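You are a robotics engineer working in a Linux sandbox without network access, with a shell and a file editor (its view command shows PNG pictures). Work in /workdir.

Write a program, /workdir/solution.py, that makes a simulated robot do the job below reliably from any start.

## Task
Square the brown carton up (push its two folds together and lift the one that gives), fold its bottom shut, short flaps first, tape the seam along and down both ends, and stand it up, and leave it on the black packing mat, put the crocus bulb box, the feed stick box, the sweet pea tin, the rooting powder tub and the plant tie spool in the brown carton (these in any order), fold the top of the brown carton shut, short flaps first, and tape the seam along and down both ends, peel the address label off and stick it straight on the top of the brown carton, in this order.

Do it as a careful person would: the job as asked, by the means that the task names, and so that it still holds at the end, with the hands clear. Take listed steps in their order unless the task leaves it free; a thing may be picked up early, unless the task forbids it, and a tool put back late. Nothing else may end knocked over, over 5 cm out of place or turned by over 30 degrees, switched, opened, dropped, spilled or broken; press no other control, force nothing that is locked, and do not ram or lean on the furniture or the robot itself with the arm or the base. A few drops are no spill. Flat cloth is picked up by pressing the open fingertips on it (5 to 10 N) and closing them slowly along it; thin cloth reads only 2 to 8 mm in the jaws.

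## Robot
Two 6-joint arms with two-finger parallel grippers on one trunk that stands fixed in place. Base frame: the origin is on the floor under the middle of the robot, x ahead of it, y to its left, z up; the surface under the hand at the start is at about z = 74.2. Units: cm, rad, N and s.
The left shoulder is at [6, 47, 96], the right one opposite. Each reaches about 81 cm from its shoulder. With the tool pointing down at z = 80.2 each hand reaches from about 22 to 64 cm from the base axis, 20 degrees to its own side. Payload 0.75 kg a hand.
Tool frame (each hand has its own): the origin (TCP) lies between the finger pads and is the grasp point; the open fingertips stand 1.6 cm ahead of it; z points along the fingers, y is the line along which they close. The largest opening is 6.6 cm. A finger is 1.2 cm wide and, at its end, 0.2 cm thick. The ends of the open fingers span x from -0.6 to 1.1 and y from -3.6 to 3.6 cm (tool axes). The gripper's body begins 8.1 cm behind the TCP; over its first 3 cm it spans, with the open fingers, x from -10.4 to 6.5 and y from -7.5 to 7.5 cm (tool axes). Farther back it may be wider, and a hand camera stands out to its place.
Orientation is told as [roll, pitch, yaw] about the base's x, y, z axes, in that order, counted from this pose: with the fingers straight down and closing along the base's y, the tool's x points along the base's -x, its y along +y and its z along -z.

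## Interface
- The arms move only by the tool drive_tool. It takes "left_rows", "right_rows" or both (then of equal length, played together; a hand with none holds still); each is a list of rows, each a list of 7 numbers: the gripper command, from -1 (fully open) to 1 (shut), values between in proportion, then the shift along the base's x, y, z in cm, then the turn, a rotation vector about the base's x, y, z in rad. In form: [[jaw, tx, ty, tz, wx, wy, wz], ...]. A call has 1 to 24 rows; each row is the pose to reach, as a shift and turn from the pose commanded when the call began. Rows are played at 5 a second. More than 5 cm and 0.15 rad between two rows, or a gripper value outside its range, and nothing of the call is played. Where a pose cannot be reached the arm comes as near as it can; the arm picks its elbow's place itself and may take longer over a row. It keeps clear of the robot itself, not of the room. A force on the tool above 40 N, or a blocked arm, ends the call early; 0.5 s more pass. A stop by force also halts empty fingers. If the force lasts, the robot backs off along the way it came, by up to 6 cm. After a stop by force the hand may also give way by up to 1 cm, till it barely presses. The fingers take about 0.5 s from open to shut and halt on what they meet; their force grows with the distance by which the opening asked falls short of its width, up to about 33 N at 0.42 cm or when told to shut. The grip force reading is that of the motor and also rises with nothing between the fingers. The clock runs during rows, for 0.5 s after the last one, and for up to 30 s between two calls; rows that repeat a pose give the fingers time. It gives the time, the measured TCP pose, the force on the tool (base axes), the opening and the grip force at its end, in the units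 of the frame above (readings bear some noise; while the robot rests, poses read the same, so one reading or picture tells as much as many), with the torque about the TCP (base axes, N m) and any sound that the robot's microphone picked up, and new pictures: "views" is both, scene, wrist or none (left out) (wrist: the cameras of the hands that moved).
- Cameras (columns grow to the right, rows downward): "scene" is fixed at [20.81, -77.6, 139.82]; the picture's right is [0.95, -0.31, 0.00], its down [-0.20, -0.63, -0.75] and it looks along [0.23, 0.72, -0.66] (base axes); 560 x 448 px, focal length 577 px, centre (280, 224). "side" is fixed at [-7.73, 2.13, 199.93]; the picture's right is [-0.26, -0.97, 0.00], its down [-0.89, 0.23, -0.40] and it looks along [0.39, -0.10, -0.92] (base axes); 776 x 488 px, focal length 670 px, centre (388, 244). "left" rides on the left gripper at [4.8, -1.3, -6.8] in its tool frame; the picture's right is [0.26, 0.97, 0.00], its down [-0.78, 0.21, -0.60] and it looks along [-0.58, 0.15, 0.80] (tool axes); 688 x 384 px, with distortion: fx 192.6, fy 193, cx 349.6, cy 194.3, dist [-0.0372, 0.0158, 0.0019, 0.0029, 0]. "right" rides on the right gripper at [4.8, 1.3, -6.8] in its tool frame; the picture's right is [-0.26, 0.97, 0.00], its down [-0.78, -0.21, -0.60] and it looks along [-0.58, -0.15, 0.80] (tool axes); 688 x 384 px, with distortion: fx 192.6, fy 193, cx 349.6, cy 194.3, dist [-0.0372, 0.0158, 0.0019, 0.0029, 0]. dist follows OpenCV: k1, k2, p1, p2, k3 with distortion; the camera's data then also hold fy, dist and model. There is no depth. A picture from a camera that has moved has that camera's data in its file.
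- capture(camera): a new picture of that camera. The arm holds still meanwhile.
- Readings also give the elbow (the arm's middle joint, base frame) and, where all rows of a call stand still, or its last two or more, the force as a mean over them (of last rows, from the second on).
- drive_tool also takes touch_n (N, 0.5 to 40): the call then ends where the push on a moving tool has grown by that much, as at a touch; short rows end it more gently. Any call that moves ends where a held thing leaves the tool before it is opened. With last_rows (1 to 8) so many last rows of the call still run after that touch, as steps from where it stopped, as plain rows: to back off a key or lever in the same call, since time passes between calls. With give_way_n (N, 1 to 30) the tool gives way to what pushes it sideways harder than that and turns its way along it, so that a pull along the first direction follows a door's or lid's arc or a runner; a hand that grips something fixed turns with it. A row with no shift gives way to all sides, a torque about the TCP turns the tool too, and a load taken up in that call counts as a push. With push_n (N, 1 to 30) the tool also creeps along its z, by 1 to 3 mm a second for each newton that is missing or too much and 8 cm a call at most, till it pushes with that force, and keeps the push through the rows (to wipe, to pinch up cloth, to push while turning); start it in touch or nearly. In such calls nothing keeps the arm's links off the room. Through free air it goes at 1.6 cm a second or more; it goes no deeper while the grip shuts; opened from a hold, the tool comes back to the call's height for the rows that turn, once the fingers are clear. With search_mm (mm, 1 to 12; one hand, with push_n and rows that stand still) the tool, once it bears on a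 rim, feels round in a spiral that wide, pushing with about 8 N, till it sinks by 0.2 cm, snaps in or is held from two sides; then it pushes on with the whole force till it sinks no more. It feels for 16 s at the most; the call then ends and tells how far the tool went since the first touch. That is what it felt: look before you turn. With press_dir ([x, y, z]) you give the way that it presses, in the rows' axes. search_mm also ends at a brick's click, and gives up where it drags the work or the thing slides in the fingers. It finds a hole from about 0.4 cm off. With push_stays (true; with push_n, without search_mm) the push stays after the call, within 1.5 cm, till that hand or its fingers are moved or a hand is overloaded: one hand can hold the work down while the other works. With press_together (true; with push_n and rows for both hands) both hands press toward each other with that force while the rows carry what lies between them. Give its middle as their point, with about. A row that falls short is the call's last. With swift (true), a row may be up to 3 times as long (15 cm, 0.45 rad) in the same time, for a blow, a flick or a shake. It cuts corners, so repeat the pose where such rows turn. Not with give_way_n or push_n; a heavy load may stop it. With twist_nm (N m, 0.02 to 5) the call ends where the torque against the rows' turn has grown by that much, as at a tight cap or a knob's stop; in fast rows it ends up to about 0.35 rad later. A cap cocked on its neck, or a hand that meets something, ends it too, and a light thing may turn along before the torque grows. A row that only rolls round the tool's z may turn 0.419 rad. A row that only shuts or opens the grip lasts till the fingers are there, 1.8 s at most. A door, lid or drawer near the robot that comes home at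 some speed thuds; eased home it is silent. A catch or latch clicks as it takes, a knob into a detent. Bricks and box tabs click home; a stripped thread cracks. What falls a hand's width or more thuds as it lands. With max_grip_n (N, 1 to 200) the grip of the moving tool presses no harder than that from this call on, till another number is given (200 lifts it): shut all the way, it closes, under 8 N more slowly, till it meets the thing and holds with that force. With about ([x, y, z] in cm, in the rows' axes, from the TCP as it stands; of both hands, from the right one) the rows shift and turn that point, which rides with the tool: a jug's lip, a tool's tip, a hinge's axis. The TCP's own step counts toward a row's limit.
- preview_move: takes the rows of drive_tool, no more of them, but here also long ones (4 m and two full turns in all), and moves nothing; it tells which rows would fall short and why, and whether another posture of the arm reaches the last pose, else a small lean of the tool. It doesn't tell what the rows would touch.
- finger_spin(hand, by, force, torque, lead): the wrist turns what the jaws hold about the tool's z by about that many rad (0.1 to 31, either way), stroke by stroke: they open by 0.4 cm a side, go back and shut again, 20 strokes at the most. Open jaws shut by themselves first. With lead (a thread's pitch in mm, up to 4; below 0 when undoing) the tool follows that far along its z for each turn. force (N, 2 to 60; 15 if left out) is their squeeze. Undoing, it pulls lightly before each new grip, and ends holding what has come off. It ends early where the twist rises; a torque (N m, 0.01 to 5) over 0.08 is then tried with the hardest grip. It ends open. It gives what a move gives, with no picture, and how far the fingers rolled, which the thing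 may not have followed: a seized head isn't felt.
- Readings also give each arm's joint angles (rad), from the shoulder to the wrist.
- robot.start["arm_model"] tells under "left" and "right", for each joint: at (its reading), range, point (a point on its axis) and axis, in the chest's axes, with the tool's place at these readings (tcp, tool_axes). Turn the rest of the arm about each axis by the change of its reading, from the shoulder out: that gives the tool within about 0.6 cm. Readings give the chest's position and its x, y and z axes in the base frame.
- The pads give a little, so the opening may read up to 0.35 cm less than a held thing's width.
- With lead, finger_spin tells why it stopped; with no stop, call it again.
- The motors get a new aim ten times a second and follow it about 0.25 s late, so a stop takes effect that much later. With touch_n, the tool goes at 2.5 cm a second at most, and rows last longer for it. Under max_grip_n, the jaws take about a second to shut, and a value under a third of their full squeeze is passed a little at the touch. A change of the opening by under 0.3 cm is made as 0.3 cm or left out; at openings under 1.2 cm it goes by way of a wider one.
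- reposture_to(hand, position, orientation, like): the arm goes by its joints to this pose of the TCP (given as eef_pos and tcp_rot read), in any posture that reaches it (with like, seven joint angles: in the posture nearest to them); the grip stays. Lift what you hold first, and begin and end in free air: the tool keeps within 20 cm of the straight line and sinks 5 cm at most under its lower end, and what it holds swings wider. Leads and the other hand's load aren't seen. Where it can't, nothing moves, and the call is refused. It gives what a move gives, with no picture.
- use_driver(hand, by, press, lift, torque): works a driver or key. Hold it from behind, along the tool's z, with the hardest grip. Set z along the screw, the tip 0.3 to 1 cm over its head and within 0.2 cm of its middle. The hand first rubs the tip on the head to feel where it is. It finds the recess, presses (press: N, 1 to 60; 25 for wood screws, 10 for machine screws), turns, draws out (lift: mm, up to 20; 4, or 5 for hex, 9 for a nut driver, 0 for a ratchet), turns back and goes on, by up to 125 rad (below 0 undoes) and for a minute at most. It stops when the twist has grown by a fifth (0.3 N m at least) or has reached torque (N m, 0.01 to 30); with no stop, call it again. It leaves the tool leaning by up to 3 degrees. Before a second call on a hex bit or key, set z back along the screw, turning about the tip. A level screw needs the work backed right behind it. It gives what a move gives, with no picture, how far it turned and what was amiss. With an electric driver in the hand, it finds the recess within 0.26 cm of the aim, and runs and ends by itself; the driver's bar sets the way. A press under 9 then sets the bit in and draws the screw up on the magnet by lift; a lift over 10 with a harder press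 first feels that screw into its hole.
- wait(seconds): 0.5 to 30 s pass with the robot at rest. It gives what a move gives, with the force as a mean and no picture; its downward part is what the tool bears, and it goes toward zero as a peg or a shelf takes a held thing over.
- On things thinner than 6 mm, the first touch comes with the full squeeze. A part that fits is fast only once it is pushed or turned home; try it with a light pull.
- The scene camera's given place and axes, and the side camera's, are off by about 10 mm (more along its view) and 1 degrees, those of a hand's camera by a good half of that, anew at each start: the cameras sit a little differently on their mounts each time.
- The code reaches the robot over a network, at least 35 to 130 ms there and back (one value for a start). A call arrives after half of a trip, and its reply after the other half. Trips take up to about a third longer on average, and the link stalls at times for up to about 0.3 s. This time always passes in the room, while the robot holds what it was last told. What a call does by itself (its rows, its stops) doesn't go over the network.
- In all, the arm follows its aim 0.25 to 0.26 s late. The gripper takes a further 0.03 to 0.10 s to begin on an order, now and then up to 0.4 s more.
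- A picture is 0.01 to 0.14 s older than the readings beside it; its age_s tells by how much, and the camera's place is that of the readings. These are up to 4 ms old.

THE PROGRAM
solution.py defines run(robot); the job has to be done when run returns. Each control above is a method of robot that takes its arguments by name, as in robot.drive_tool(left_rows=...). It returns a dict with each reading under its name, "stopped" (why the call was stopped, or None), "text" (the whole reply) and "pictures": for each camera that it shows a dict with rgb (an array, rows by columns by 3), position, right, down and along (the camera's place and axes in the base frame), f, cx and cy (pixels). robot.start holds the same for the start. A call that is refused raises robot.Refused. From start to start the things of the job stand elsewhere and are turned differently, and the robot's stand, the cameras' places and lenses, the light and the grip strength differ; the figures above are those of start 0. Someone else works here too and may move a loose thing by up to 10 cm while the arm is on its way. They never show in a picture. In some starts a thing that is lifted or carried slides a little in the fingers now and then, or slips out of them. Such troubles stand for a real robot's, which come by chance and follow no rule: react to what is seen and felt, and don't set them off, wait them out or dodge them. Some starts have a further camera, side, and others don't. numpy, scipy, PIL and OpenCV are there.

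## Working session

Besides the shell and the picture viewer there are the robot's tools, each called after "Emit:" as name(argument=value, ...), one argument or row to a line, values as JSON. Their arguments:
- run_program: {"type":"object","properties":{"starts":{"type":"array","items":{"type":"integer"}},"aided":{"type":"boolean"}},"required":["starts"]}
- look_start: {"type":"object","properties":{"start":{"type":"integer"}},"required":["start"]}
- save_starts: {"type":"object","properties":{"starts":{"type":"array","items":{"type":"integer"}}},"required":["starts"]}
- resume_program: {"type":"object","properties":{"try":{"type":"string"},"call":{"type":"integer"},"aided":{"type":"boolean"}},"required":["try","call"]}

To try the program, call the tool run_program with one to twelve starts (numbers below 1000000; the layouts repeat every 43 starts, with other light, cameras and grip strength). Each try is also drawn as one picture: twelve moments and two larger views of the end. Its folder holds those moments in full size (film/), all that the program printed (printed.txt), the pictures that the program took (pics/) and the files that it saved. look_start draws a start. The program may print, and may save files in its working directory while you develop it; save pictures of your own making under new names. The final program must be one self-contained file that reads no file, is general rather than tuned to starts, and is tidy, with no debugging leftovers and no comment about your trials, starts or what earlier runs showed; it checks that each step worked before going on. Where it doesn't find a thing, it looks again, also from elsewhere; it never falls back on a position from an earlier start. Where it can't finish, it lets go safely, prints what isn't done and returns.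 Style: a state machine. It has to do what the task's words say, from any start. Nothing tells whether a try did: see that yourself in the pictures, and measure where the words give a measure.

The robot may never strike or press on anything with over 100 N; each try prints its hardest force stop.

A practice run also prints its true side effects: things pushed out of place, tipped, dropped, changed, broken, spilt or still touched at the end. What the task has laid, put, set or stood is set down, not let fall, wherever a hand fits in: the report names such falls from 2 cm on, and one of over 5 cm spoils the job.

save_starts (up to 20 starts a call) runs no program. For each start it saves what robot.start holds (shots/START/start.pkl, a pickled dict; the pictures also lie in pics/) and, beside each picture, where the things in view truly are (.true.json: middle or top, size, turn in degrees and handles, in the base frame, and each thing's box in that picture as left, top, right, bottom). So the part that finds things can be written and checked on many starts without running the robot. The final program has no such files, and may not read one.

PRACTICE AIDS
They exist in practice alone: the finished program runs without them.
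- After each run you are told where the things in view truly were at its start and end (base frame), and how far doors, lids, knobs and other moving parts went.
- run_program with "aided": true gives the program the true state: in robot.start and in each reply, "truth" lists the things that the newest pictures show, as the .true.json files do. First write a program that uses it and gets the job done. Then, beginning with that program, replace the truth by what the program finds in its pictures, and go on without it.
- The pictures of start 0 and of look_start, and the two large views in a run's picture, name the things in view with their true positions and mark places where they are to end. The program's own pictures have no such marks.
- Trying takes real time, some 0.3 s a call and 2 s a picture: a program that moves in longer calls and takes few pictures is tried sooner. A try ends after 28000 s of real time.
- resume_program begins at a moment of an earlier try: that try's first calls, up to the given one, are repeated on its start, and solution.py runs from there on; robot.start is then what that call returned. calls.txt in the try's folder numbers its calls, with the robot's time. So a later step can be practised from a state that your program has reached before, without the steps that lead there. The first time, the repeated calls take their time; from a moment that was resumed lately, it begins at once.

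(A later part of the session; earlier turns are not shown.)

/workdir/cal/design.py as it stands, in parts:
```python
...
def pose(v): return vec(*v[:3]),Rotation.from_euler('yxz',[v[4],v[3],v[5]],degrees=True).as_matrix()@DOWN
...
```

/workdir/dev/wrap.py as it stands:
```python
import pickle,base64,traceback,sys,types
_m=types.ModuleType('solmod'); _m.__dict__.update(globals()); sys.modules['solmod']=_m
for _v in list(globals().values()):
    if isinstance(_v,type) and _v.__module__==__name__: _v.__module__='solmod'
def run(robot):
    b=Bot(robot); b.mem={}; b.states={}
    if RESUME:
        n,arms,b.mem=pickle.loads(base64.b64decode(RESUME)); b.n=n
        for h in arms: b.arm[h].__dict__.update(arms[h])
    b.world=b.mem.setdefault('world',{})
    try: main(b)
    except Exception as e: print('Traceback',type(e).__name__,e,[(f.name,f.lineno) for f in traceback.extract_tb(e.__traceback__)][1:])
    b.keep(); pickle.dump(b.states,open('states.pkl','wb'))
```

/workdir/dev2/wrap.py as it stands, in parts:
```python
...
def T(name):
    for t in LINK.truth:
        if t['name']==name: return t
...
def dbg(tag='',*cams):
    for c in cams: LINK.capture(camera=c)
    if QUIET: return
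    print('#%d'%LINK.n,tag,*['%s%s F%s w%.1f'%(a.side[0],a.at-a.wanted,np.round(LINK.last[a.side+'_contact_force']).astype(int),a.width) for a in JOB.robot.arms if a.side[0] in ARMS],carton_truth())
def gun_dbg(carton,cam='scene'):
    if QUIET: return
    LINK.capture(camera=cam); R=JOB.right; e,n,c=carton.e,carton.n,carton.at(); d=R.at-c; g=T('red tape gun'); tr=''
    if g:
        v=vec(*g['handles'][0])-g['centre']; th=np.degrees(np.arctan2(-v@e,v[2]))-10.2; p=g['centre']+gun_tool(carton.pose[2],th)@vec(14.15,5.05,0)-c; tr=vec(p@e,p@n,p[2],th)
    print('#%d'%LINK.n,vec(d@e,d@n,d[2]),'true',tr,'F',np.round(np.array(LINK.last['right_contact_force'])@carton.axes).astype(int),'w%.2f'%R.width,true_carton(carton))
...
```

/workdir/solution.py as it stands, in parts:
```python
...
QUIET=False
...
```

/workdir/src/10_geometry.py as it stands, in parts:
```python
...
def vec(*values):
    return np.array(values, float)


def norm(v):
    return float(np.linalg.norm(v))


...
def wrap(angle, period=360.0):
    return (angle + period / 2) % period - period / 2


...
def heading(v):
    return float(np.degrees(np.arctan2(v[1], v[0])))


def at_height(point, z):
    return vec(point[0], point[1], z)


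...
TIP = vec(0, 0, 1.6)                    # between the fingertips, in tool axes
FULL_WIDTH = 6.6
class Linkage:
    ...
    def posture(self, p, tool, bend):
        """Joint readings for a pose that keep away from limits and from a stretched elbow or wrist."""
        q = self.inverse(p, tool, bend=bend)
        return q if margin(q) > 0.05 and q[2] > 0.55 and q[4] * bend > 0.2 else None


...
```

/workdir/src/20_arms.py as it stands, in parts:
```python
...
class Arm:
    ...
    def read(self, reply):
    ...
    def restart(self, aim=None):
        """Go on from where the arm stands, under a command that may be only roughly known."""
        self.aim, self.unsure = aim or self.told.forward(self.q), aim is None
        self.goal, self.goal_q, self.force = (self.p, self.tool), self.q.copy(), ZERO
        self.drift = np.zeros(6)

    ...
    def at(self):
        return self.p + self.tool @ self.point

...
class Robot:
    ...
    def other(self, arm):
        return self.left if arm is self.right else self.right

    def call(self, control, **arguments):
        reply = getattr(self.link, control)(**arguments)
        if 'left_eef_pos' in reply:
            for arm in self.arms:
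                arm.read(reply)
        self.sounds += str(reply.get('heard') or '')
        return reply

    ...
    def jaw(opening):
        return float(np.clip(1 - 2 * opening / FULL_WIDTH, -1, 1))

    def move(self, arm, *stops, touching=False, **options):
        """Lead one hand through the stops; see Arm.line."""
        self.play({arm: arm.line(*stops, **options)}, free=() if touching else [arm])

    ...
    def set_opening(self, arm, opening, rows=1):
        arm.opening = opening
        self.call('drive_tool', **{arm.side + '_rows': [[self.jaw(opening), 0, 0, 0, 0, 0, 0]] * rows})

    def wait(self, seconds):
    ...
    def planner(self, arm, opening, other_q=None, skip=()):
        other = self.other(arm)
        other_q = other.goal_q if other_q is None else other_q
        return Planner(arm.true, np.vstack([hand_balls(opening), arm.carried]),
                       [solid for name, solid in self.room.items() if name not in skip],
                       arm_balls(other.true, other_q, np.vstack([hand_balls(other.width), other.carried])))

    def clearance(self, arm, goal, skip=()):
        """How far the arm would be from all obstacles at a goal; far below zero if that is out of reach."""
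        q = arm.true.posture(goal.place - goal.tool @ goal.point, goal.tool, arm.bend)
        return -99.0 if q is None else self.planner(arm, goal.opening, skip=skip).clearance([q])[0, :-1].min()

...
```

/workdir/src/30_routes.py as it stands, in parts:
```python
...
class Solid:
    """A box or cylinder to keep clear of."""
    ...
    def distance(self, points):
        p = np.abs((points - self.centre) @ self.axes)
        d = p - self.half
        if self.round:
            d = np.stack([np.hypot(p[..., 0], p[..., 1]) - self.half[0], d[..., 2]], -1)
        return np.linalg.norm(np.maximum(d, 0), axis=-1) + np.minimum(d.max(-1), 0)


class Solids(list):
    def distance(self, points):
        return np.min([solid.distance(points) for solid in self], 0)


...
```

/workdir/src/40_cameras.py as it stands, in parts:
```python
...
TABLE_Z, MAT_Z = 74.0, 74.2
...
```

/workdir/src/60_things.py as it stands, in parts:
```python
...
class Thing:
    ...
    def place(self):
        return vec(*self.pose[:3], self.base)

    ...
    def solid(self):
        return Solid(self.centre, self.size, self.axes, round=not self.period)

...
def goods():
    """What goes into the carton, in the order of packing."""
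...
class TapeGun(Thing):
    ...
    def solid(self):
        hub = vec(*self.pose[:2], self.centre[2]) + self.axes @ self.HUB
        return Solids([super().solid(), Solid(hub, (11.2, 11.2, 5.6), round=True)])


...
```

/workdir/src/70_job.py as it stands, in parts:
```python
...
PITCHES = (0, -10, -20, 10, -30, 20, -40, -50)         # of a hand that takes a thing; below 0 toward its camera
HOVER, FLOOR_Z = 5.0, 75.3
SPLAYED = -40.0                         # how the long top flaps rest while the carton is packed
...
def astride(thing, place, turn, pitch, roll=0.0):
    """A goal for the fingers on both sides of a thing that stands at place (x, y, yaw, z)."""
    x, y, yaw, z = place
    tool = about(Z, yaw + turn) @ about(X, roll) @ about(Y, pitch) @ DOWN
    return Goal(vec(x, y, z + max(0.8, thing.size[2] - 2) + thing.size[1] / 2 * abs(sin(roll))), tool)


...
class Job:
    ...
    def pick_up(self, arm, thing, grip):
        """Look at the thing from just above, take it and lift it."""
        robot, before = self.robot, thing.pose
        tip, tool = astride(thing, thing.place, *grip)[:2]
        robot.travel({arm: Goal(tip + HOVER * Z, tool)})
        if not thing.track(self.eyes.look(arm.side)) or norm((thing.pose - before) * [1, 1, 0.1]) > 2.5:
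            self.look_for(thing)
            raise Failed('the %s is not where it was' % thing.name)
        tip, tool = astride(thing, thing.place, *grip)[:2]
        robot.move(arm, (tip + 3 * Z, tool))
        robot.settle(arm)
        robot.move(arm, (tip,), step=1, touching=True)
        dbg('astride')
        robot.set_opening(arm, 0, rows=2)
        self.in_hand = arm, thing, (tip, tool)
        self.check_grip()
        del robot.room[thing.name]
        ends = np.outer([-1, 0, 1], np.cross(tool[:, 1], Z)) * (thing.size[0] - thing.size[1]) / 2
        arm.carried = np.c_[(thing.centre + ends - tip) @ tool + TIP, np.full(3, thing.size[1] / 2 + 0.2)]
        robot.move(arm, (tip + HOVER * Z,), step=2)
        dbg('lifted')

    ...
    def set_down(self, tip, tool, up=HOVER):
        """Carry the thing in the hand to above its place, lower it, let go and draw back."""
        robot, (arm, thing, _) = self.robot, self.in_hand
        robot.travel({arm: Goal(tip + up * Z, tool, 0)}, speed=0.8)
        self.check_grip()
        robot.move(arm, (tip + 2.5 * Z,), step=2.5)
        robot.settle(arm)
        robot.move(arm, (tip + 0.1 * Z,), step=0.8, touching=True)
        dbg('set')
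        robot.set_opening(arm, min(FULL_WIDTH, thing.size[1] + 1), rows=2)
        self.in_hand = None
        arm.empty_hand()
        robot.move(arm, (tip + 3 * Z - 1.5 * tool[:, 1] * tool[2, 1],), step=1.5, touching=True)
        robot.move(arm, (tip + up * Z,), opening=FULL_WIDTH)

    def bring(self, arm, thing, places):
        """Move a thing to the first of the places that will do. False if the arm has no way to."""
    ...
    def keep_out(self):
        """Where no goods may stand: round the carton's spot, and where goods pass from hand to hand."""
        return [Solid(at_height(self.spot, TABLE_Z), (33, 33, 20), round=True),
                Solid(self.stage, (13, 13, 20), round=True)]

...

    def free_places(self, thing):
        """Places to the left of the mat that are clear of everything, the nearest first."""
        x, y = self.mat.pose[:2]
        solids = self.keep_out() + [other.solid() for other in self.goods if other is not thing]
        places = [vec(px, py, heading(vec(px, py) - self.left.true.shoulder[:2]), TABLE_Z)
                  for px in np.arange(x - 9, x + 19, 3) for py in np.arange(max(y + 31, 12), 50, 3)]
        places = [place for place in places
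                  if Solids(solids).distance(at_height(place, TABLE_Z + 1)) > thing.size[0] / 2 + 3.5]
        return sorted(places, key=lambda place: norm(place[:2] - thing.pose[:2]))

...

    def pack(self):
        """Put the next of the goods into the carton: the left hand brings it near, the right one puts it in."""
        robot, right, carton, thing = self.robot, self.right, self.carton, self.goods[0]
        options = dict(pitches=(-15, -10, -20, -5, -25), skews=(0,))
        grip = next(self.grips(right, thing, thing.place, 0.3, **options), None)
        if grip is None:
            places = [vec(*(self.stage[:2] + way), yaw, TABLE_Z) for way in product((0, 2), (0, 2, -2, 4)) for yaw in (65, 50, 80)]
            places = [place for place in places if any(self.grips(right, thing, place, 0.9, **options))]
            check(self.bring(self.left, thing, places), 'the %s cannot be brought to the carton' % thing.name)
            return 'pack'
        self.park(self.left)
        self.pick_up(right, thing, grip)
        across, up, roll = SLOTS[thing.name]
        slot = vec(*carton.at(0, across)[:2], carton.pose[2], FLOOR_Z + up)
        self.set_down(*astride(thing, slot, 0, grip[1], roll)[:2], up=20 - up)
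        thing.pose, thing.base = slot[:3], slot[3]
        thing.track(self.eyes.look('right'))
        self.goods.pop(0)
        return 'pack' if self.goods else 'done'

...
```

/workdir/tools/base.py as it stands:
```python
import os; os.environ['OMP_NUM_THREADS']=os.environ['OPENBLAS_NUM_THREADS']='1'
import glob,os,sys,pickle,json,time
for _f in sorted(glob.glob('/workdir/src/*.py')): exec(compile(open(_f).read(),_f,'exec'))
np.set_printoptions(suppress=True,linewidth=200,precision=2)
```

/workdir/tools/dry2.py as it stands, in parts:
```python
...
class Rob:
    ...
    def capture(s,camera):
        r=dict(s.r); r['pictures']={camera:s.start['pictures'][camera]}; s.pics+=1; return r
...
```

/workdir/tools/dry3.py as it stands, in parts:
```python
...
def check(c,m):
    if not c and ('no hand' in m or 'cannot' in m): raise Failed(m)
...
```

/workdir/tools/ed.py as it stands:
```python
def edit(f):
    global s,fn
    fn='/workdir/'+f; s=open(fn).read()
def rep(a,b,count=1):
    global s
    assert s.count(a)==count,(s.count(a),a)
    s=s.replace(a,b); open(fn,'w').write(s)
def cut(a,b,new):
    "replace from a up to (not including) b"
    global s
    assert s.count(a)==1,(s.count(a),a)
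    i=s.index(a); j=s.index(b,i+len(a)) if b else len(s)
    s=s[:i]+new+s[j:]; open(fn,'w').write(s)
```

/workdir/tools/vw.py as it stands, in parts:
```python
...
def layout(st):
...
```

```bash
cd /workdir; cat tools/dry3.py; cat tools/ed.py; cat src/40_cameras.py | sed -n 1,120p
```

```text
# dry run of the job on layouts with perfect arms and no pictures: reach and clearance
import sys
exec(open('/workdir/tools/vw.py').read())
args=[a for a in sys.argv[1:] if '=' not in a]; OPT=dict(a.split('=') for a in sys.argv[1:] if '=' in a)
for _f in OPT.get('x','').split(): exec(open('/workdir/'+_f).read())
STIFFNESS=STIFFNESS*1e6
for k in SIGN: FRICTION[k]=FRICTION[k]*0; SAG[k]=SAG[k]*0
SOFTNESS=SOFTNESS*0
def dbg(*a): pass
gun_dbg=dbg
def check(c,m):
    if not c and ('no hand' in m or 'cannot' in m): raise Failed(m)
_pick=Job.pick_up
def pick(s,arm,thing,grip): s.robot.link.handling=thing.name; out.append('%s:%s%s'%(arm.side[0],thing.name.split()[-2][:4],list(grip[1:]))) if 'moves' in OPT else 0; _pick(s,arm,thing,grip)
Job.pick_up=pick
class Fake:
    class Refused(Exception): pass
    def __init__(s,st):
        s.start=pickle.load(open('/workdir/shots/%d/start.pkl'%st,'rb')); s.r={k:v for k,v in s.start.items() if k not in('pictures','arm_model')}; s.r['stopped']=None; s.t=0; s.n=0; s.L={h:Linkage(h) for h in SIGN}
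        s.q={h:np.delete(s.start[h+'_joint angles'],2) for h in SIGN}; s.pose={h:(vec(*s.start[h+'_eef_pos']),Rotation.from_euler('xyz',s.start[h+'_tcp_rot']).as_matrix()@DOWN) for h in SIGN}; s.low={}; s.pics=0
    def put(s,h,p,R): s.pose[h]=(p,R); s.r[h+'_eef_pos']=p; s.r[h+'_tcp_rot']=Rotation.from_matrix(R@DOWN).as_euler('xyz'); s.r[h+'_joint angles']=np.insert(s.q[h],2,0)
    def drive_tool(s,**kw):
        P=dict(s.pose); n=max(len(kw.get(h+'_rows') or []) for h in SIGN)
        for k in range(n):
            B={}
            for h in SIGN:
                rows=kw.get(h+'_rows'); arm=getattr(s.job,h)
                if rows:
                    r=np.array(rows[k]); p,R=P[h][0]+r[1:4],rotation(r[4:])@P[h][1]; q=s.L[h].inverse(p,R,s.q[h]); s.mark(h[0]+':jump',2-10*np.abs(q-s.q[h]).max()+4); s.q[h]=q; s.put(h,p,R); s.r[h+'_gripper_width']=3.3*(1-r[0])
                    s.mark(h[0]+':joint',margin(q)*30); s.mark(h[0]+':elbow',(q[2]-0.45)*10); s.mark(h[0]+':wrist',(abs(q[4])-0.1)*10)
                B[h]=arm_balls(s.L[h],s.q[h],np.vstack([hand_balls(s.r[h+'_gripper_width']),arm.carried]))
                if rows:
                    for name,so in s.job.robot.room.items():
                        if name==getattr(s,'handling',0) and state in('pack','make_room'): continue
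                        b=B[h][8:] if name in('carton','table') or (name=='tape gun' and s.q[h][4]<0) else B[h]
                        if name=='table' and len(arm.carried): b=np.delete(B[h],np.r_[:8,25:25+len(arm.carried)],0)
                        s.mark(h[0]+':'+name.split()[0],(so.distance(b[:,:3])-b[:,3]).min()+(9 if name=='carton' else 0))
            s.mark('arms',ball_gap(B['left'],B['right']))
        s.t+=0.2*n+0.6; s.n+=1
        return dict(s.r)
    def mark(s,k,v): s.low[k]=min(s.low.get(k,99),v)
    def reposture_to(s,hand,position,orientation,like):
        s.q[hand]=np.delete(like,2); s.put(hand,np.array(position),Rotation.from_euler('xyz',orientation).as_matrix()@DOWN); s.t+=4; return dict(s.r)
    def wait(s,seconds): s.t+=seconds; return dict(s.r)
def look(s,*names): s.robot.link.pics+=len(names); return []
Eyes.look=look; Eyes.calibrate=lambda s,v:dict(left=999,right=999)
def track(s,views,guess=None,*a,**k):
    if s.pose is None: s.pose=LAY[s.name].copy()
    s.take(s.pose.copy()); return True
Thing.track=Thing.find=track
Robot.feel=lambda s,arms,way,reach:s.play({a:a.line((a.wanted+0.6*way,)) for a in arms})
exec(open('/workdir/tools/drystub.py').read())
GUNS=pickle.load(open('/workdir/cal/guns.pkl','rb'))
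for st in [int(a) for a in args] or [s for s in range(40) if s!=25]:
    LAY=layout(st); LAY['tape gun']=GUNS[st]; link=Fake(st); job=link.job=Job(link); job.eyes.mounts.pop('side'); state='survey'; out=[]; t0=time.time()
    try:
        while state not in('done',OPT.get('stop')):
            link.low={}; assert link.n<3000; new=globals()[state](job) if state.startswith('x_') else getattr(job,state)()
            low=['%s %.1f'%kv for kv in link.low.items() if kv[1]<float(OPT.get('gap',0.5))]
            if low and state!='survey': out.append('%s[%s]'%(state,', '.join(low)))
            if new=='square_up' and 'goods' in OPT: job.carton=Carton(UPRIGHT_RIM,(*job.spot[:2],-45,0,0,0,SPLAYED,SPLAYED)); job.note(job.carton); job.park(job.left,job.right); new='pack'
            state=OPT['first'] if state=='survey' and 'first' in OPT else new
    except Failed as e:
        import traceback; out.append('FAIL %s %s %s'%(state,e,[f.lineno for f in traceback.extract_tb(e.__traceback__) if 'job' in f.filename or '/7' in f.filename]))
    if out or args: print(st,*out,'t%.0f n%d p%d'%(link.t,link.n,link.pics) if args else '',flush=True)
def edit(f):
    global s,fn
    fn='/workdir/'+f; s=open(fn).read()
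def rep(a,b,count=1):
    global s
    assert s.count(a)==count,(s.count(a),a)
    s=s.replace(a,b); open(fn,'w').write(s)
def cut(a,b,new):
    "replace from a up to (not including) b"
    global s
    assert s.count(a)==1,(s.count(a),a)
    i=s.index(a); j=s.index(b,i+len(a)) if b else len(s)
    s=s[:i]+new+s[j:]; open(fn,'w').write(s)
# ---------------------------------------------------------------------------- cameras

TABLE_Z, MAT_Z = 74.0, 74.2
STAND = Solid((0, 0, 76), (41, 120, 12))
FINGER_HULL = np.array([[x, y, z] for xs, ys, z in (((-.75, .75), (-.1, .4), 1.75), ((-4.5, 2.9), (-.1, 4), -8.1))
                        for x in xs for y in ys])


class View:
    """A picture without distortion, the camera that took it, and the part that the robot hides."""

    def __init__(self, name, picture, arms):
        self.name = name
        self.matrix = np.array([[picture['f'], 0, picture['cx'] - 0.5],
                                [0, picture.get('fy', picture['f']), picture['cy'] - 0.5], [0, 0, 1]])
        distortion = np.array(picture.get('dist', np.zeros(5)), float)
        self.rgb = cv2.undistort(np.ascontiguousarray(picture['rgb']), self.matrix, distortion)
        self.size = self.rgb.shape[:2]
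        self.inside = cv2.undistort(np.full(self.size, 255, np.uint8), self.matrix, distortion) == 255
        self.arms = {arm.side: (arm.true, arm.q, arm.width) for arm in arms}
        self.place = self.axes = self.open = self.gains = self.colours = None

    def homogeneous(self, points):
        return (points - self.place) @ (self.axes @ self.matrix.T)

    def pixels(self, points):
        h = self.homogeneous(points)
        return h[..., :2] / np.maximum(h[..., 2:], 1e-3)

    def own_rays(self, pixels):
        rays = np.concatenate([pixels, np.ones(pixels.shape[:-1] + (1,))], -1) @ np.linalg.inv(self.matrix).T
        return rays / np.linalg.norm(rays, axis=-1, keepdims=True)

    def on_level(self, pixels, z):
        """Where the pixels' rays meet the height z; far away if they don't."""
        rays = self.own_rays(pixels) @ self.axes.T
        return self.place + rays * ((z - self.place[2]) / np.minimum(rays[..., 2:], -1e-3))

    def sample(self, image, points):
        """The image's values at those of the points that are in open view, and which these are."""
        u, v = self.pixels(points).round().astype(int).T
        seen = (u >= 0) & (v >= 0) & (u < self.size[1]) & (v < self.size[0]) & (self.homogeneous(points)[:, 2] > 1)
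        seen[seen] = self.open[v[seen], u[seen]]
        return image[v[seen], u[seen]], seen

    def cover(self, mask, corners):
        """Set the mask where the convex hull of the corners shows."""
        shares = np.linspace(0, 1, 12)[:, None, None, None]
        points = (corners[:, None] * shares + corners * (1 - shares)).reshape(-1, 3)
        points = points[self.homogeneous(points)[:, 2] > 0.4]
        if len(points):
            cv2.fillConvexPoly(mask, cv2.convexHull(self.pixels(points).round().astype(np.int32)), 1)

    def mask_robot(self):
        hidden = np.zeros(self.size, np.uint8)
        self.cover(hidden, STAND.corners())
        for side, (linkage, q, width) in self.arms.items():
            p, tool, _, (shoulder, _, elbow, wrist, _, _) = linkage.chain(q)
            for way in (1, -1):
                self.cover(hidden, p + ((FINGER_HULL + Y * width / 2) * [1, way, 1]) @ tool.T)
            if side != self.name:
                for x, y, z in (((-4, 4), 7.8, (-8, -12)), ((-10.8, 7), 3.8, (-7.5, -14)), ((3, 7), 3.8, (-6, -9))):
                    self.cover(hidden, p + np.array([[a, b, c] for a in x for b in (-y, y) for c in z]) @ tool.T)
                cube = np.vstack([np.eye(3), -np.eye(3), CUBE * 1.15])
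                for a, b, radius in ((p - 15 * tool[:, 2], wrist, 4.6), (wrist, elbow, 5.2), (elbow, shoulder, 7)):
                    self.cover(hidden, np.vstack([a + radius * cube, b + radius * cube]))
        self.open = self.inside & (cv2.dilate(hidden, np.ones((5, 5))) == 0)


class Eyes:
    """Takes pictures and knows where the cameras truly are."""

    def __init__(self, robot):
        self.robot = robot
        self.mounts = {}                # a hand's camera in tool axes, a fixed one in the base frame
        for name, picture in robot.link.start['pictures'].items():
            place = vec(*picture['position'])
            axes = frame(picture['along'], vec(*picture['right']))
            for arm in robot.arms:
                if arm.side == name:
                    place, axes = (place - arm.p) @ arm.tool, arm.tool.T @ axes
            self.mounts[name] = (place, axes)
        self.gains = {}                 # against each camera's colour cast

    def look(self, *names):
        views = [View(name, self.robot.call('capture', camera=name)['pictures'][name], self.robot.arms)
                 for name in names]
        return self.prepare(views)

    def prepare(self, views):
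        for view in views:
            self.put(view)
            view.mask_robot()
            view.gains = self.gains.get(view.name)
        return views

    def put(self, view):
        """Place the view's camera. Returns how it shifts and turns with its mount, joints and shoulder."""
        view.place, view.axes = place, axes = self.mounts[view.name]
        if view.name not in SIGN:
            return np.eye(6)
        linkage, q, _ = view.arms[view.name]
        p, tool = linkage.forward(q)
        view.place, view.axes = p + tool @ place, tool @ axes
        by_shoulder = np.eye(6)
        by_shoulder[:3, 3:] = np.cross(np.eye(3), view.place - linkage.shoulder).T
        return np.hstack([np.kron(np.eye(2), tool), linkage.jacobian(q, place), by_shoulder])

    def calibrate(self, views):
        """Adjust the arms' geometry and the camera mounts till the views agree on their common features.

        Returns for each camera how many of its features then agree.
        """
        view_of, point_of, rays = feature_tracks(views)
        spread = {name: np.repeat([0.5, 0.008, 0.04, 0.04, 0.4, 0.01] if name in SIGN else [1.2, 0.02], 3)
                  for name in self.mounts}
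        ends = np.cumsum([len(values) for values in spread.values()])
        span = {name: slice(end - len(spread[name]), end) for name, end in zip(spread, ends)}
        prior = 1 / np.concatenate(list(spread.values())) ** 2
        total, points = np.zeros(len(prior)), None
```

```bash
cd /workdir; cat tools/vw.py | head -60; cat tools/drystub.py; cat > tmp/q.py <<'E'
exec(open('/workdir/tools/vw.py').read())
for st in (6,31,8):
    L=layout(st); print(st,{k.split()[-2] if ' ' in k else k:np.round(v).astype(int).tolist() for k,v in L.items()})
E
python3 tmp/q.py; python3 tools/dry3.py 6 31 goods=1 moves=1
```

```text
exec(open('/workdir/tools/base.py').read())
class FakeArm:
    def __init__(s,side): s.side=side; s.true=Linkage(side); s.q=s.goal_q=np.zeros(6)
    correct=Arm.correct
class FakeRobot:
    def __init__(s): s.arms=[FakeArm(x) for x in SIGN]
def mkview(d):
    v=View.__new__(View); vars(v).update(d); return v
def load_survey(run,side=False):
    vs,mounts,truth=pickle.load(open(run+'/views.pkl','rb')); e=Eyes.__new__(Eyes); e.robot=FakeRobot(); e.mounts=dict(mounts); e.gains={}
    if not side: e.mounts.pop('side')
    vs=[mkview(d) for d in vs if d['name'] in e.mounts]
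    for v in vs: v.arms={a.side:(a.true,*v.arms[a.side]) for a in e.robot.arms}
    return e,vs
def truth_of(st):
    T={}
    for f in glob.glob('/workdir/shots/%d/pics/*.true.json'%(st%43)):
        for t in json.load(open(f))['things']: T[t['name']]=t
    return T
def poly(im,v,P,col=(0,0,255),sc=1):
    P=np.array(P,float); P=np.vstack([P,P[:1]])
    for a,b in zip(P[:-1],P[1:]):
        L=a+(b-a)*np.linspace(0,1,20)[:,None]; L=L[v.homogeneous(L)[:,2]>1]
        if len(L)>1:
            uv=(v.pixels(L)+0.5)*sc-0.5; uv=uv[np.abs(uv).max(1)<3000]
            if len(uv)>1: cv2.polylines(im,[(uv*16).astype(np.int32)],False,col,1,cv2.LINE_AA,4)
def sheet(ims,cols,out,scale=1.0):
    h=max(i.shape[0] for i in ims); w=max(i.shape[1] for i in ims)
    ims=[cv2.copyMakeBorder(i,0,h-i.shape[0],0,w-i.shape[1],0) for i in ims]
    while len(ims)%cols: ims.append(ims[0]*0)
    im=np.vstack([np.hstack(ims[i:i+cols]) for i in range(0,len(ims),cols)])
    cv2.imwrite(out,cv2.resize(im,None,fx=scale,fy=scale,interpolation=cv2.INTER_AREA))
def shade(v):
    im=v.rgb[:,:,::-1].copy(); im[~v.open]=im[~v.open]*0.7+np.array([60,0,0]); return im
def calibrated(st):
    vs=pickle.load(open('/workdir/cal/v%d.pkl'%st,'rb'))
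    for v in vs: v.colours=None; v.mask_robot()
    return vs
SHOW=dict(table=(60,120,60),twine=(0,255,0),dark=(40,40,40),pale=(255,255,255),card=(140,190,230),tape=(0,120,255),yellow=(0,255,255),red=(0,0,255),purple=(255,0,200),blue=(255,120,0))
def classes(v):
    evidence(v,{}); return sum(LIKELY[n][:,None]*np.array(c) for n,c in SHOW.items())[v.colours].astype(np.uint8)
def layout(st):
    T=truth_of(st); m=T['black packing mat']['top']; o=dict(mat=vec(m[0],m[1],0))
    if 'brown carton' in T: c=T['brown carton']; yaw=wrap(c['yaw']+90,180); p=vec(*c['centre'])-7.5*azimuth(yaw+90)
    else:
        c=T.get('brown carton left wall'); k=11
        if not c: c=T['brown carton back wall']; k=-7.5
        yaw=wrap(heading(c['axis']),180); p=vec(*c['centre'])-k*azimuth(yaw+90)
    o['carton']=vec(p[0],p[1],yaw)
    for g in goods():
        t=T.get(g.name)
        if t: o[g.name]=vec(*t['centre'][:2],wrap(t['yaw'],180) if g.period else 0)
    l=T.get('address label')
    if l: o['label']=vec(*l['centre'][:2],wrap(l['yaw']+90,180))
    return o

6 {'mat': [38, -22, 0], 'carton': [38, -22, 0], 'stick': [40, 8, -87], 'bulb': [27, 14, -60], 'pea': [53, 9, 77], 'powder': [57, 0, 0], 'tie': [48, 1, 0], 'label': [62, -32, 0]}
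31 {'mat': [44, -7, 0], 'carton': [44, -7, 0], 'stick': [62, 7, 82], 'bulb': [34, 31, -77], 'pea': [54, 22, -87], 'powder': [61, -5, 0], 'tie': [62, 22, 0], 'label': [66, -17, 0]}
8 {'mat': [44, -7, 0], 'carton': [44, -7, 0], 'stick': [45, 22, -87], 'bulb': [33, 24, 45], 'pea': [62, 8, -88], 'powder': [61, 18, 0], 'tie': [61, 27, 0], 'label': [66, -17, 0]}
6 l:bulb[0] FAIL make_room no hand gets at the sweet pea tin [519] t45 n20 p18
31 FAIL make_room no hand gets at the feed stick box [519] t30 n8 p17
```

```bash
cd /workdir; cat > tmp/e.py <<'E'
exec(open('/workdir/tools/ed.py').read())
edit('src/70_job.py')
cut("    def free_places(self, thing):","    def pack(self):",'''    def free_places(self, thing, shunned):
        """Places to the left of the mat that are clear of everything and far from the shunned things, the nearest first."""
        x, y = self.mat.pose[:2]
        solids = Solids(self.keep_out() + [other.solid() for other in self.goods if other is not thing]
                        + [Solid(other.centre, (2 * NEAR - 10, 2 * NEAR - 10, 20), round=True) for other in shunned])
        places = [vec(px, py, heading(vec(px, py) - self.left.true.shoulder[:2]), TABLE_Z)
                  for px in np.arange(x - 9, x + 19, 3) for py in np.arange(max(y + 31, 12), 50, 3)]
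        places = [place for place in places if solids.distance(at_height(place, TABLE_Z + 1)) > thing.size[0] / 2 + 3.5]
        return sorted(places, key=lambda place: norm(place[:2] - thing.pose[:2]))

    def move_aside(self, thing, shunned=()):
        """Bring a thing to a free place; the right hand passes it on by way of the flat carton."""
        x, y = self.carton.pose[:2]
        return (self.bring(self.left, thing, self.free_places(thing, shunned))
                or self.carton.flat and thing.base == TABLE_Z
                and self.bring(self.right, thing, [vec(x - 3, min(y + 12, 0), yaw, MAT_Z + 1.1) for yaw in (90, 60)]))

    def clear_round(self, thing):
        """Move aside one of the goods that hem a thing in."""
        gaps = {other: norm(other.centre - thing.centre) for other in self.goods if other is not thing}
        check(any(self.move_aside(other, [thing]) for other in sorted(gaps, key=gaps.get) if gaps[other] < NEAR),
              'no hand gets at the %s' % thing.name)

    def make_room(self):
        """Move aside the goods that will be in the way, or that no hand will get at once the carton stands."""
        in_the_way = sorted(filter(self.is_in_the_way, self.goods), key=lambda thing: (-thing.base, -thing.pose[1]))
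        if not in_the_way:
            return 'square_up' if self.carton.flat else 'pack'
        if not any(map(self.move_aside, in_the_way)):
            self.clear_round(in_the_way[0])
        return 'make_room'

''')
rep("HOVER, FLOOR_Z = 5.0, 75.3","HOVER, NEAR, FLOOR_Z = 5.0, 18.0, 75.3")
rep("""            check(self.bring(self.left, thing, places), 'the %s cannot be brought to the carton' % thing.name)
""","""            if not self.bring(self.left, thing, places):
                self.clear_round(thing)
""")
E
python3 tmp/e.py; python3 tools/dry3.py 6 31 8 goods=1 moves=1
```

```text
6 l:bulb[0] l:stic[0] l:tie[-10] r:pea[-50] l:pea[-20] l:stic[0] r:stic[-15] pack[r:stand 0.3] l:bulb[0] r:bulb[-15] pack[r:stand 0.5] l:pea[-20] r:pea[-15] pack[r:stand 0.3] l:powd[-30] r:powd[-15] pack[r:stand 0.5] l:tie[-10] r:tie[-15] pack[r:stand 0.5] t343 n191 p37
31 r:powd[-50] l:powd[0] l:tie[-10] l:pea[0] FAIL make_room no hand gets at the feed stick box [531, 522] t102 n56 p21
8 l:bulb[0] l:stic[0] r:stic[-20] l:bulb[0] r:bulb[-20] l:pea[-40] pack[l:rooting -0.3] r:pea[-20] l:powd[-10] r:powd[-20] l:tie[-10] r:tie[-20] t270 n142 p33
```

```bash
cd /workdir; cat > tmp/x.py <<'E'
def x_a(job):
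    t=job.goods[0]; R=job.robot
    for arm in R.arms:
      for skew in (0,20,30,-20):
        for pitch in (-30,-40,-50,-60,30,40,50):
          for turn in (0,180):
            tip,tool=astride(t,t.place,turn+skew,pitch)[:2]; o=[]
            for up in (0.6,5):
                q=arm.true.posture(tip+up*Z-tool@TIP,tool,1)
                if q is None: o.append(None); continue
                c=R.planner(arm,6.6,skip=[g.name for g in job.goods]).clearance([q])[0,:-1]; names=[n for n in R.room if n not in [g.name for g in job.goods]]
                o.append((names[c.argmin()],round(c.min(),1)))
            if any(o): print(arm.side,skew,pitch,turn,o)
    return 'done'
E
python3 tools/dry3.py 31 x=tmp/x.py first=x_a
```

```text
left 20 -40 180 [None, ('carton', np.float64(4.6))]
left 20 -50 180 [None, ('carton', np.float64(4.6))]
left 20 -60 180 [None, ('carton', np.float64(4.5))]
left 20 40 0 [None, ('carton', np.float64(4.6))]
left 20 50 0 [None, ('carton', np.float64(4.6))]
left 30 -30 180 [None, ('carton', np.float64(4.8))]
left 30 -40 180 [('table', np.float64(1.1)), ('carton', np.float64(4.7))]
left 30 -50 180 [('table', np.float64(1.0)), ('carton', np.float64(4.6))]
left 30 -60 180 [('table', np.float64(0.3)), ('carton', np.float64(4.5))]
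left 30 30 0 [None, ('carton', np.float64(4.8))]
left 30 40 0 [('table', np.float64(1.1)), ('carton', np.float64(4.7))]
left 30 50 0 [('table', np.float64(0.7)), ('carton', np.float64(4.6))]
31 t30 n8 p17
```

```bash
cd /workdir; for f in dev/lb.py dev/e47.py dev/e48.py dev/e49.py; do echo "## $f"; cat $f; done; ls runs | tail -30 | tr '\n' ' '; sed -n 250,263p src/70_job.py
```

```text
## dev/lb.py
def shift(b,c,e,to,psi,N=8):
    L,R=b.L,b.R; p0=np.degrees(np.arctan2(e[1],e[0])); lean={L:28,R:28}
    def W(a,t,f=N,out=0,up=0):
        ee=azim(p0+(psi-p0)*t); o=np.cross(Z,ee)*(1 if a is L else -1)
        Rt=leaning(unit(o-ee),34,o) if a is L else leaning(o,26,o)
        return c+(V(*to,c[2])-c)*t+o*(8.4+out)-4*ee+(up-2.5)*Z,Rt,-f*o
    def both(steps,**kw): b.play({a:[(a.jaw,p-Rt@TIP,Rt,F) for p,Rt,F in (W(a,*x) for x in steps)] for a in (L,R)},**kw)
    if R.gq[4]<0:
        p,Rt,_=W(R,0,0,8,16); reposture(b,R,p,Rt,1)
    travel(b,{a:(*W(a,0,0,3,4)[:2],TIP,1 if a is L else -1) for a in (R,L)})
    both([(0,0,2.5,1),(0,0,1.5),(0,0,0.7),(0,2),(0,N),(0,N)]+[(t,) for t in np.linspace(0,1,16)[1:]]+[(1,),(1,2),(1,0,1),(1,0,3,1),(1,0,5,5)],free=False)
    b.snap('side'); b.show('shifted')
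def flat(az,pitch): d=azim(az); return leaning(-d,90-pitch,np.cross(Z,d))
## dev/e47.py
def main(b):
    L,R=b.L,b.R
    c,e,n=upright(b,-45); print(c,e)
    b.world['carton']=Box(c-4.8*Z,(23,16,11.2),np.column_stack([e,n,Z]))
    shift(b,c,e,(38,3),15)
    c,e,n=b.mem['c']=upright(b,15); print(c,e)
    b.world['carton']=Box(c-4.8*Z,(23,16,11.2),np.column_stack([e,n,Z]))
    p=V(55.8,-17,81.5); Rt=flat(0,22)
    travel(b,{L:(V(40,22,100),R0,O,-1),R:(V(42,-25,100),R0,O,-1)})
    reposture(b,R,V(46,-22,95),Rt,-1)
    travel(b,{R:(p+V(-3,0,1),Rt,TIP,jaw_for(3))}); b.settle([R]); b.snap('right')
    travel(b,{L:(V(50,-2,95),leaning(Y,35,Y),O,-1)}); b.snap('left','scene')
    b.go(R,p+V(2,0,-0.3),step=1,fix=2,say=1); b.snap('right','left','scene')
## dev/e48.py
def main(b):
    L,R=b.L,b.R
    def see(tag):
        b.snap('right','left','scene'); t=b.T('address label'); print(b.n,tag,R.at(),R.F,R.width,t and (t['centre'],t['yaw'],t['tilt'],t['foot_top_z']))
    b.rel(R,V(0.4,0,0.1),step=1,fix=1)
    b.jaws({R:1},2); see('shut')
    b.rel(R,V(-1,0,1),step=0.5,free=False); see('1')
    b.rel(R,V(-2,0,2),step=0.5,free=False); see('3')
    b.rel(R,V(-3,0,3),step=1,free=False); see('6')
    b.rel(R,V(-4,0,3),step=1,free=False); see('10')
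## dev/e49.py
def main(b):
    L,R=b.L,b.R
    c,e,n=b.mem['c']; az=np.degrees(np.arctan2(e[1],e[0])); top=c+0.4*Z-2*n
    def see(tag):
        b.snap('right','left','scene'); t=b.T('address label'); k=t and V(*t['centre'])-c; d=R.at()-c; print(b.n,tag,V(d@e,d@n,d[2]),R.width,t and (V(k@e,k@n,k[2]),t['yaw']+90-az,t['tilt'],t['foot_top_z']))
    Rt=flat(az,22); Rl=leaning(azim(100),30,-azim(100))
    travel(b,{L:(top+3*e+8*n+8*Z,Rl,TIP,1)})
    b.rel(R,4*Z); b.go(R,top-1.5*e+8*Z,Rt,fix=1); see('over')
    b.go(R,top-1.5*e+5*Z,step=1); see('5')
    b.go(R,top-2.6*e+3*Z,step=1); see('3')
    b.go(R,top-3.4*e+1.2*Z,step=1); see('1')
    b.go(L,top+3*e+2*Z); b.go(L,top+3*e,F=-8*Z,step=1,free=False); see('pin')
    b.jaws({R:jaw_for(1.3)},2); see('open')
    b.rel(R,-2*e,step=0.5); see('out2')
    b.rel(R,-3*e,step=1); see('out5')
    b.rel(R,-4*e+4*Z)
    b.play({L:L.line([(top+5.2*e,None),(top-5.4*e,None)],1.5,off=TIP)},free=False); b.go(L,top+6*Z+4*n,F=O); see('wiped'); b.snap('side')
078_start21 079_start21 080_start21 080_start22 080_start3 080_start31 080_start37 080_start39 081_start0 081_start21 081_start24 081_start9 082_start24 083_start21 084_start24 085_start24 086_start0 086_start21 086_start24 087_start0 088_start0 089_start0 090_start9 091_start9 092_start9 093_start9 094_start9 095_start9 096_start9 097_start9             edge = hinge + FLAP * (Z * cos(angle) - out * sin(angle))
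            return edge + 2.5 * (out * cos(24) - Z * sin(24)) + up * Z, tool(42), -force * (Z + 0.2 * out)

        robot.travel({right: Goal(*on_edge(angle - 5, 0, 3)[:2], FULL_WIDTH, TIP - 3.5 * Y * np.sign(upright[:, 1] @ out))})
        robot.move(right, on_edge(angle, 0, 1))
        robot.move(right, on_edge(angle), on_edge(angle + 2, 3.5),
                   *[on_edge(step, np.interp(step, (20, 40), (7, 4.2))) for step in np.arange(angle + 12, 62, 8)],
                   *[(hinge - 5.4 * out + up * Z, tool(lean), -4.9 * Z) for up, lean in ((1.5, 29), (0.7, 10), (0.1, 0))],
                   (hinge - 4.2 * out - 3 * Z, about(np.cross(Z, upright[:, 0]), 10) @ upright), step=1, touching=True)
        robot.set_opening(right, 1.7)
        dbg('pinched')
        robot.wait(5)
        robot.set_opening(right, 5.5)
        robot.shift(right, 12 * Z)
```

```bash
cd /workdir; cat > tmp/e.py <<'E'
exec(open('/workdir/tools/ed.py').read())
edit('src/70_job.py')
rep("return 'pack' if self.goods else 'done'","return 'pack' if self.goods else 'fold_short_flaps'")
E
python3 tmp/e.py; ./mk QUIET=1 STOP=pack
```

```text
(no output)
```

Emit:
run_program(
  starts=[9],
  aided=true,
)

```text
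start 9: the program ran to its end; ended at 372 s after 190 calls; force stops 0; side effects: none; picture: runs/098_start9/film.png
truly, at the start (base frame, cm): brown carton middle [43.5, 0.5, 74.4], turned -90.0 degrees; black packing mat top [43.5, -7.0, 74.2], turned 90.0 degrees; crocus bulb box middle [34.0, 24.7, 76.0], turned 116.0 degrees; brown carton inside top [39.0, 0.5, 82.0], turned -90.0 degrees; feed stick box middle [46.3, 31.3, 75.2], turned -90.0 degrees; sweet pea tin middle [55.9, 26.1, 75.1], turned -70.0 degrees; rooting powder tub middle [63.9, 21.2, 76.0], turned -90.0 degrees; plant tie spool middle [64.1, 12.9, 76.0], turned -165.0 degrees; address label middle [66.5, -17.0, 81.5], turned -90.0 degrees; brown carton back bottom flap middle [34.6, -14.5, 75.3], turned to 0.0 degrees (shut 90.0, open 0.0); brown carton back wall middle [43.5, -14.5, 75.3], turned to 178.0 degrees (shut 90.0, open 0.0); brown carton front bottom flap middle [34.6, 0.5, 74.4], turned to 0.0 degrees (shut 90.0, open 0.0); brown carton left bottom flap middle [35.0, 4.0, 75.0], turned to 0.0 degrees (shut 90.0, open 0.0); brown carton left wall middle [43.5, 4.0, 75.0], turned to 2.0 degrees (shut 90.0, open 0.0); brown carton back top flap middle [52.4, -14.5, 75.3], turned to 0.0 degrees (shut 90.0, open 0.0); brown carton front top flap middle [52.4, 0.5, 74.4], turned to 0.0 degrees (shut 90.0, open 0.0)
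truly, at the end (base frame, cm): brown carton middle [34.3, -15.8, 79.4], turned 137.0 degrees; black packing mat top [43.5, -7.0, 74.2], turned 90.0 degrees; crocus bulb box middle [34.0, 24.7, 76.0], turned 116.0 degrees; brown carton inside top [39.5, -10.2, 75.0], turned 137.0 degrees; feed stick box middle [46.3, 31.3, 75.2], turned -90.0 degrees; sweet pea tin middle [55.9, 26.1, 75.1], turned -70.0 degrees; rooting powder tub middle [63.9, 21.2, 76.0], turned -90.0 degrees; plant tie spool middle [64.1, 12.9, 76.0], turned -165.0 degrees; address label middle [66.5, -17.0, 81.5], turned -90.0 degrees; brown carton right top flap middle [31.6, -2.8, 87.9], turned to -0.0 degrees (shut 90.0, open 0.0); brown carton front top flap middle [32.8, -17.5, 87.5], turned to -37.2 degrees (shut 90.0, open 0.0); brown carton back top flap middle [46.8, -3.2, 87.5], turned to -39.2 degrees (shut 90.0, open 0.0); brown carton left top flap middle [48.0, -18.0, 87.9], turned to 0.1 degrees (shut 90.0, open 0.0); brown carton right wall middle [31.6, -2.8, 79.4], turned to 92.3 degrees (shut 90.0, open 0.0); brown carton back wall middle [45.2, -5.0, 79.4], turned to 87.7 degrees (shut 90.0, open 0.0); brown carton left wall middle [48.0, -18.0, 79.4], turned to 92.3 degrees (shut 90.0, open 0.0)
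truly, parts that move: brown carton back bottom flap turns from 90 (shut) to 0 (open) degrees: 0 at the start, -2.9 to 90.6 on the way, 90 at the end; brown carton back wall turns from 90 (shut) to 0 (open) degrees: 178 at the start, 45.5 to 178 on the way, 87.7 at the end; brown carton front bottom flap turns from 90 (shut) to 0 (open) degrees: 0 at the start, 0 to 90.5 on the way, 90.4 at the end; brown carton left bottom flap turns from 90 (shut) to 0 (open) degrees: 0 at the start, 0 to 158.9 on the way, 91.2 at the end; brown carton left wall turns from 90 (shut) to 0 (open) degrees: 2 at the start, 2 to 134.5 on the way, 92.3 at the end; brown carton back top flap turns from 90 (shut) to 0 (open) degrees: 0 at the start, -73.6 to 1.9 on the way, -39.2 at the end; brown carton front top flap turns from 90 (shut) to 0 (open) degrees: 0 at the start, -70.4 to 1.8 on the way, -37.2 at the end; brown carton left top flap turns from 90 (shut) to 0 (open) degrees: 0 at the start, -0.1 to 0.2 on the way, 0.1 at the end
== #0 t0 survey
== #27 t26 make_room
== #27 t26 square_up
#31 see carton [43.1 -7.2 -0.5] q1.8 moved 0.2 _[43.5  0.5 74.4] y-90 t0 bw178 lbf0 ltf0 lw2 rbf0 rw2
#57 see carton [ 40.2 -10.5   0.   89.7] q1.6 moved 1.2 _[ 40.6 -10.4  74.4] y-89 t0 bbf0 bw90 lbf0 ltf0 lw89 rbf0 rtf0 rw89
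== #57 t96 stand_on_top
== #69 t122 fold_short_flaps
#73 see carton [ 39.8 -10.  -45.8   0.4   1.3   1.5   5.1   2.1] q1.6 moved 0.3 carton off [0.2 0.3 0.8]_[45.6 -4.5 86.8] y135 t90 bbf0 bw91 fbf0 lbf0 lw88 rbf0 rw88
#85 see carton [ 40.6 -11.7 -46.7   0.5 122.2   2.4   5.6   0.8] q1.6 moved 1.9 carton off [0.2 0.4 0.7]_[46.5 -6.3 86.8] y134 t90 bbf-1 bw91 fbf0 lbf94 lw88 rbf0 rw88
  #90 STOP stopped in row 1 (right hand): the held thing left the tool; the commanded pose is now the measured one
#97 see carton [ 39.5 -11.  -46.1   0.9  90.   94.9   2.7   0.2] q1.6 moved 1.2 carton off [0.4 0.3 1.1]_[45.4 -5.7 86.8] y135 t90 bbf-1 bw92 fbf0 lbf94 lw87 rbf97 rw87
== #97 t175 seal
#109 see carton [ 39.9 -13.  -47.   -1.8  90.   90.   90.   90. ] q1.7 moved 1.7 carton off [-0.5  0.2  3. ]_[45.1 -7.  86.8] y136 t90 bbf90 bw87 fbf90 lbf95 rbf97 rtf0 rw92
#113 see tape gun [ 61.5 -40.4   3.9] q1.7 moved 0.1 None
  #138 heard snap
#150 see tape gun [ 61.5 -41.5   2.4] q1.6 moved 1.2 None
== #152 t297 turn_over
#156 see carton [ 39.7 -12.9 -45.4  -4.   90.   90.   90.   90. ] q1.6 moved 0.3 carton off [-0.2  0.5  1.4]_[45.2 -6.9 86.8] y136 t90 bbf90 bw87 fbf90 lbf94 lw92 rbf97 rw92
== #164 t327 open_top
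#168 see carton [39.5 -9.8 44.1  2.3  8.2  2.2  5.7  7.7] q1.7 moved 0.2 carton off [ 0.6 -0.1  0.9]_[34.6 -4.  79.4] y45 t90 btf1 bw87 ftf0 ltf0 lw92 rtf0 rw92
#177 see carton [ 39.6  -9.7  44.5   2.    6.8   1.1 -40.4 -12.6] q1.6 moved 0.2 carton off [ 0.5 -0.1 -0.5]_[34.7 -3.9 79.4] y44 t90 btf-39 bw87 ftf-37 ltf0 lw92 rtf0 rw92
== #177 t350 swing_round
#190 see carton [ 39.6 -10.5 -43.2   1.2   8.1   4.7 -37.4 -42.8] q1.7 moved 0.5 carton off [-0.2  0.2  0.2]_[ 34.3 -15.8  79.4] y137 t90 btf-39 bw87 ftf-37 ltf0 lw92 rtf0 rw92
end #190 t371 real 363
```

```bash
cd /workdir; cat > tmp/e.py <<'E'
exec(open('/workdir/tools/ed.py').read())
edit('src/20_arms.py')
rep("""        self.call('drive_tool', **{arm.side + '_rows': [[self.jaw(opening), 0, 0, 0, 0, 0, 0]] * rows})
""","""        if self.call('drive_tool', **{arm.side + '_rows': [[self.jaw(opening), 0, 0, 0, 0, 0, 0]] * rows})['stopped']:
            arm.restart()
""")
edit('dev2/wrap.py')
rep("def gun_dbg(","""def good_dbg(tag,arm,thing,*cams):
    for c in cams: LINK.capture(camera=c)
    if QUIET>1: return
    t=T(thing.name); c=JOB.carton; s=''
    if t:
        d=vec(*t['centre'])-arm.at; s='rel%s z%.1f yaw%.0f tilt%.0f'%(d,t['centre'][2],t['yaw'],t['tilt'])
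        if hasattr(c,'rim'): k=vec(*t['centre'])-c.at(); s+=' sn%s'%vec(k@c.e,k@c.n)
    print('#%d'%LINK.n,tag,arm.side[0],arm.at-arm.wanted,'w%.2f'%arm.width,s)
def gun_dbg(""")
edit('src/70_job.py')
rep("dbg('astride')","good_dbg('astride %s' % (grip,), arm, thing)")
rep("dbg('lifted')","good_dbg('lifted', arm, thing)")
rep("dbg('set')","good_dbg('set', arm, thing)")
rep("""        robot.move(arm, (tip + up * Z,), opening=FULL_WIDTH)
""","""        robot.move(arm, (tip + up * Z,), opening=FULL_WIDTH)
        good_dbg('left', arm, thing)
""")
E
python3 tmp/e.py; ./mk -r 098 pack STOP=fold_short_flaps FLAPS=zz
```

```text
098_start9 190; 
```

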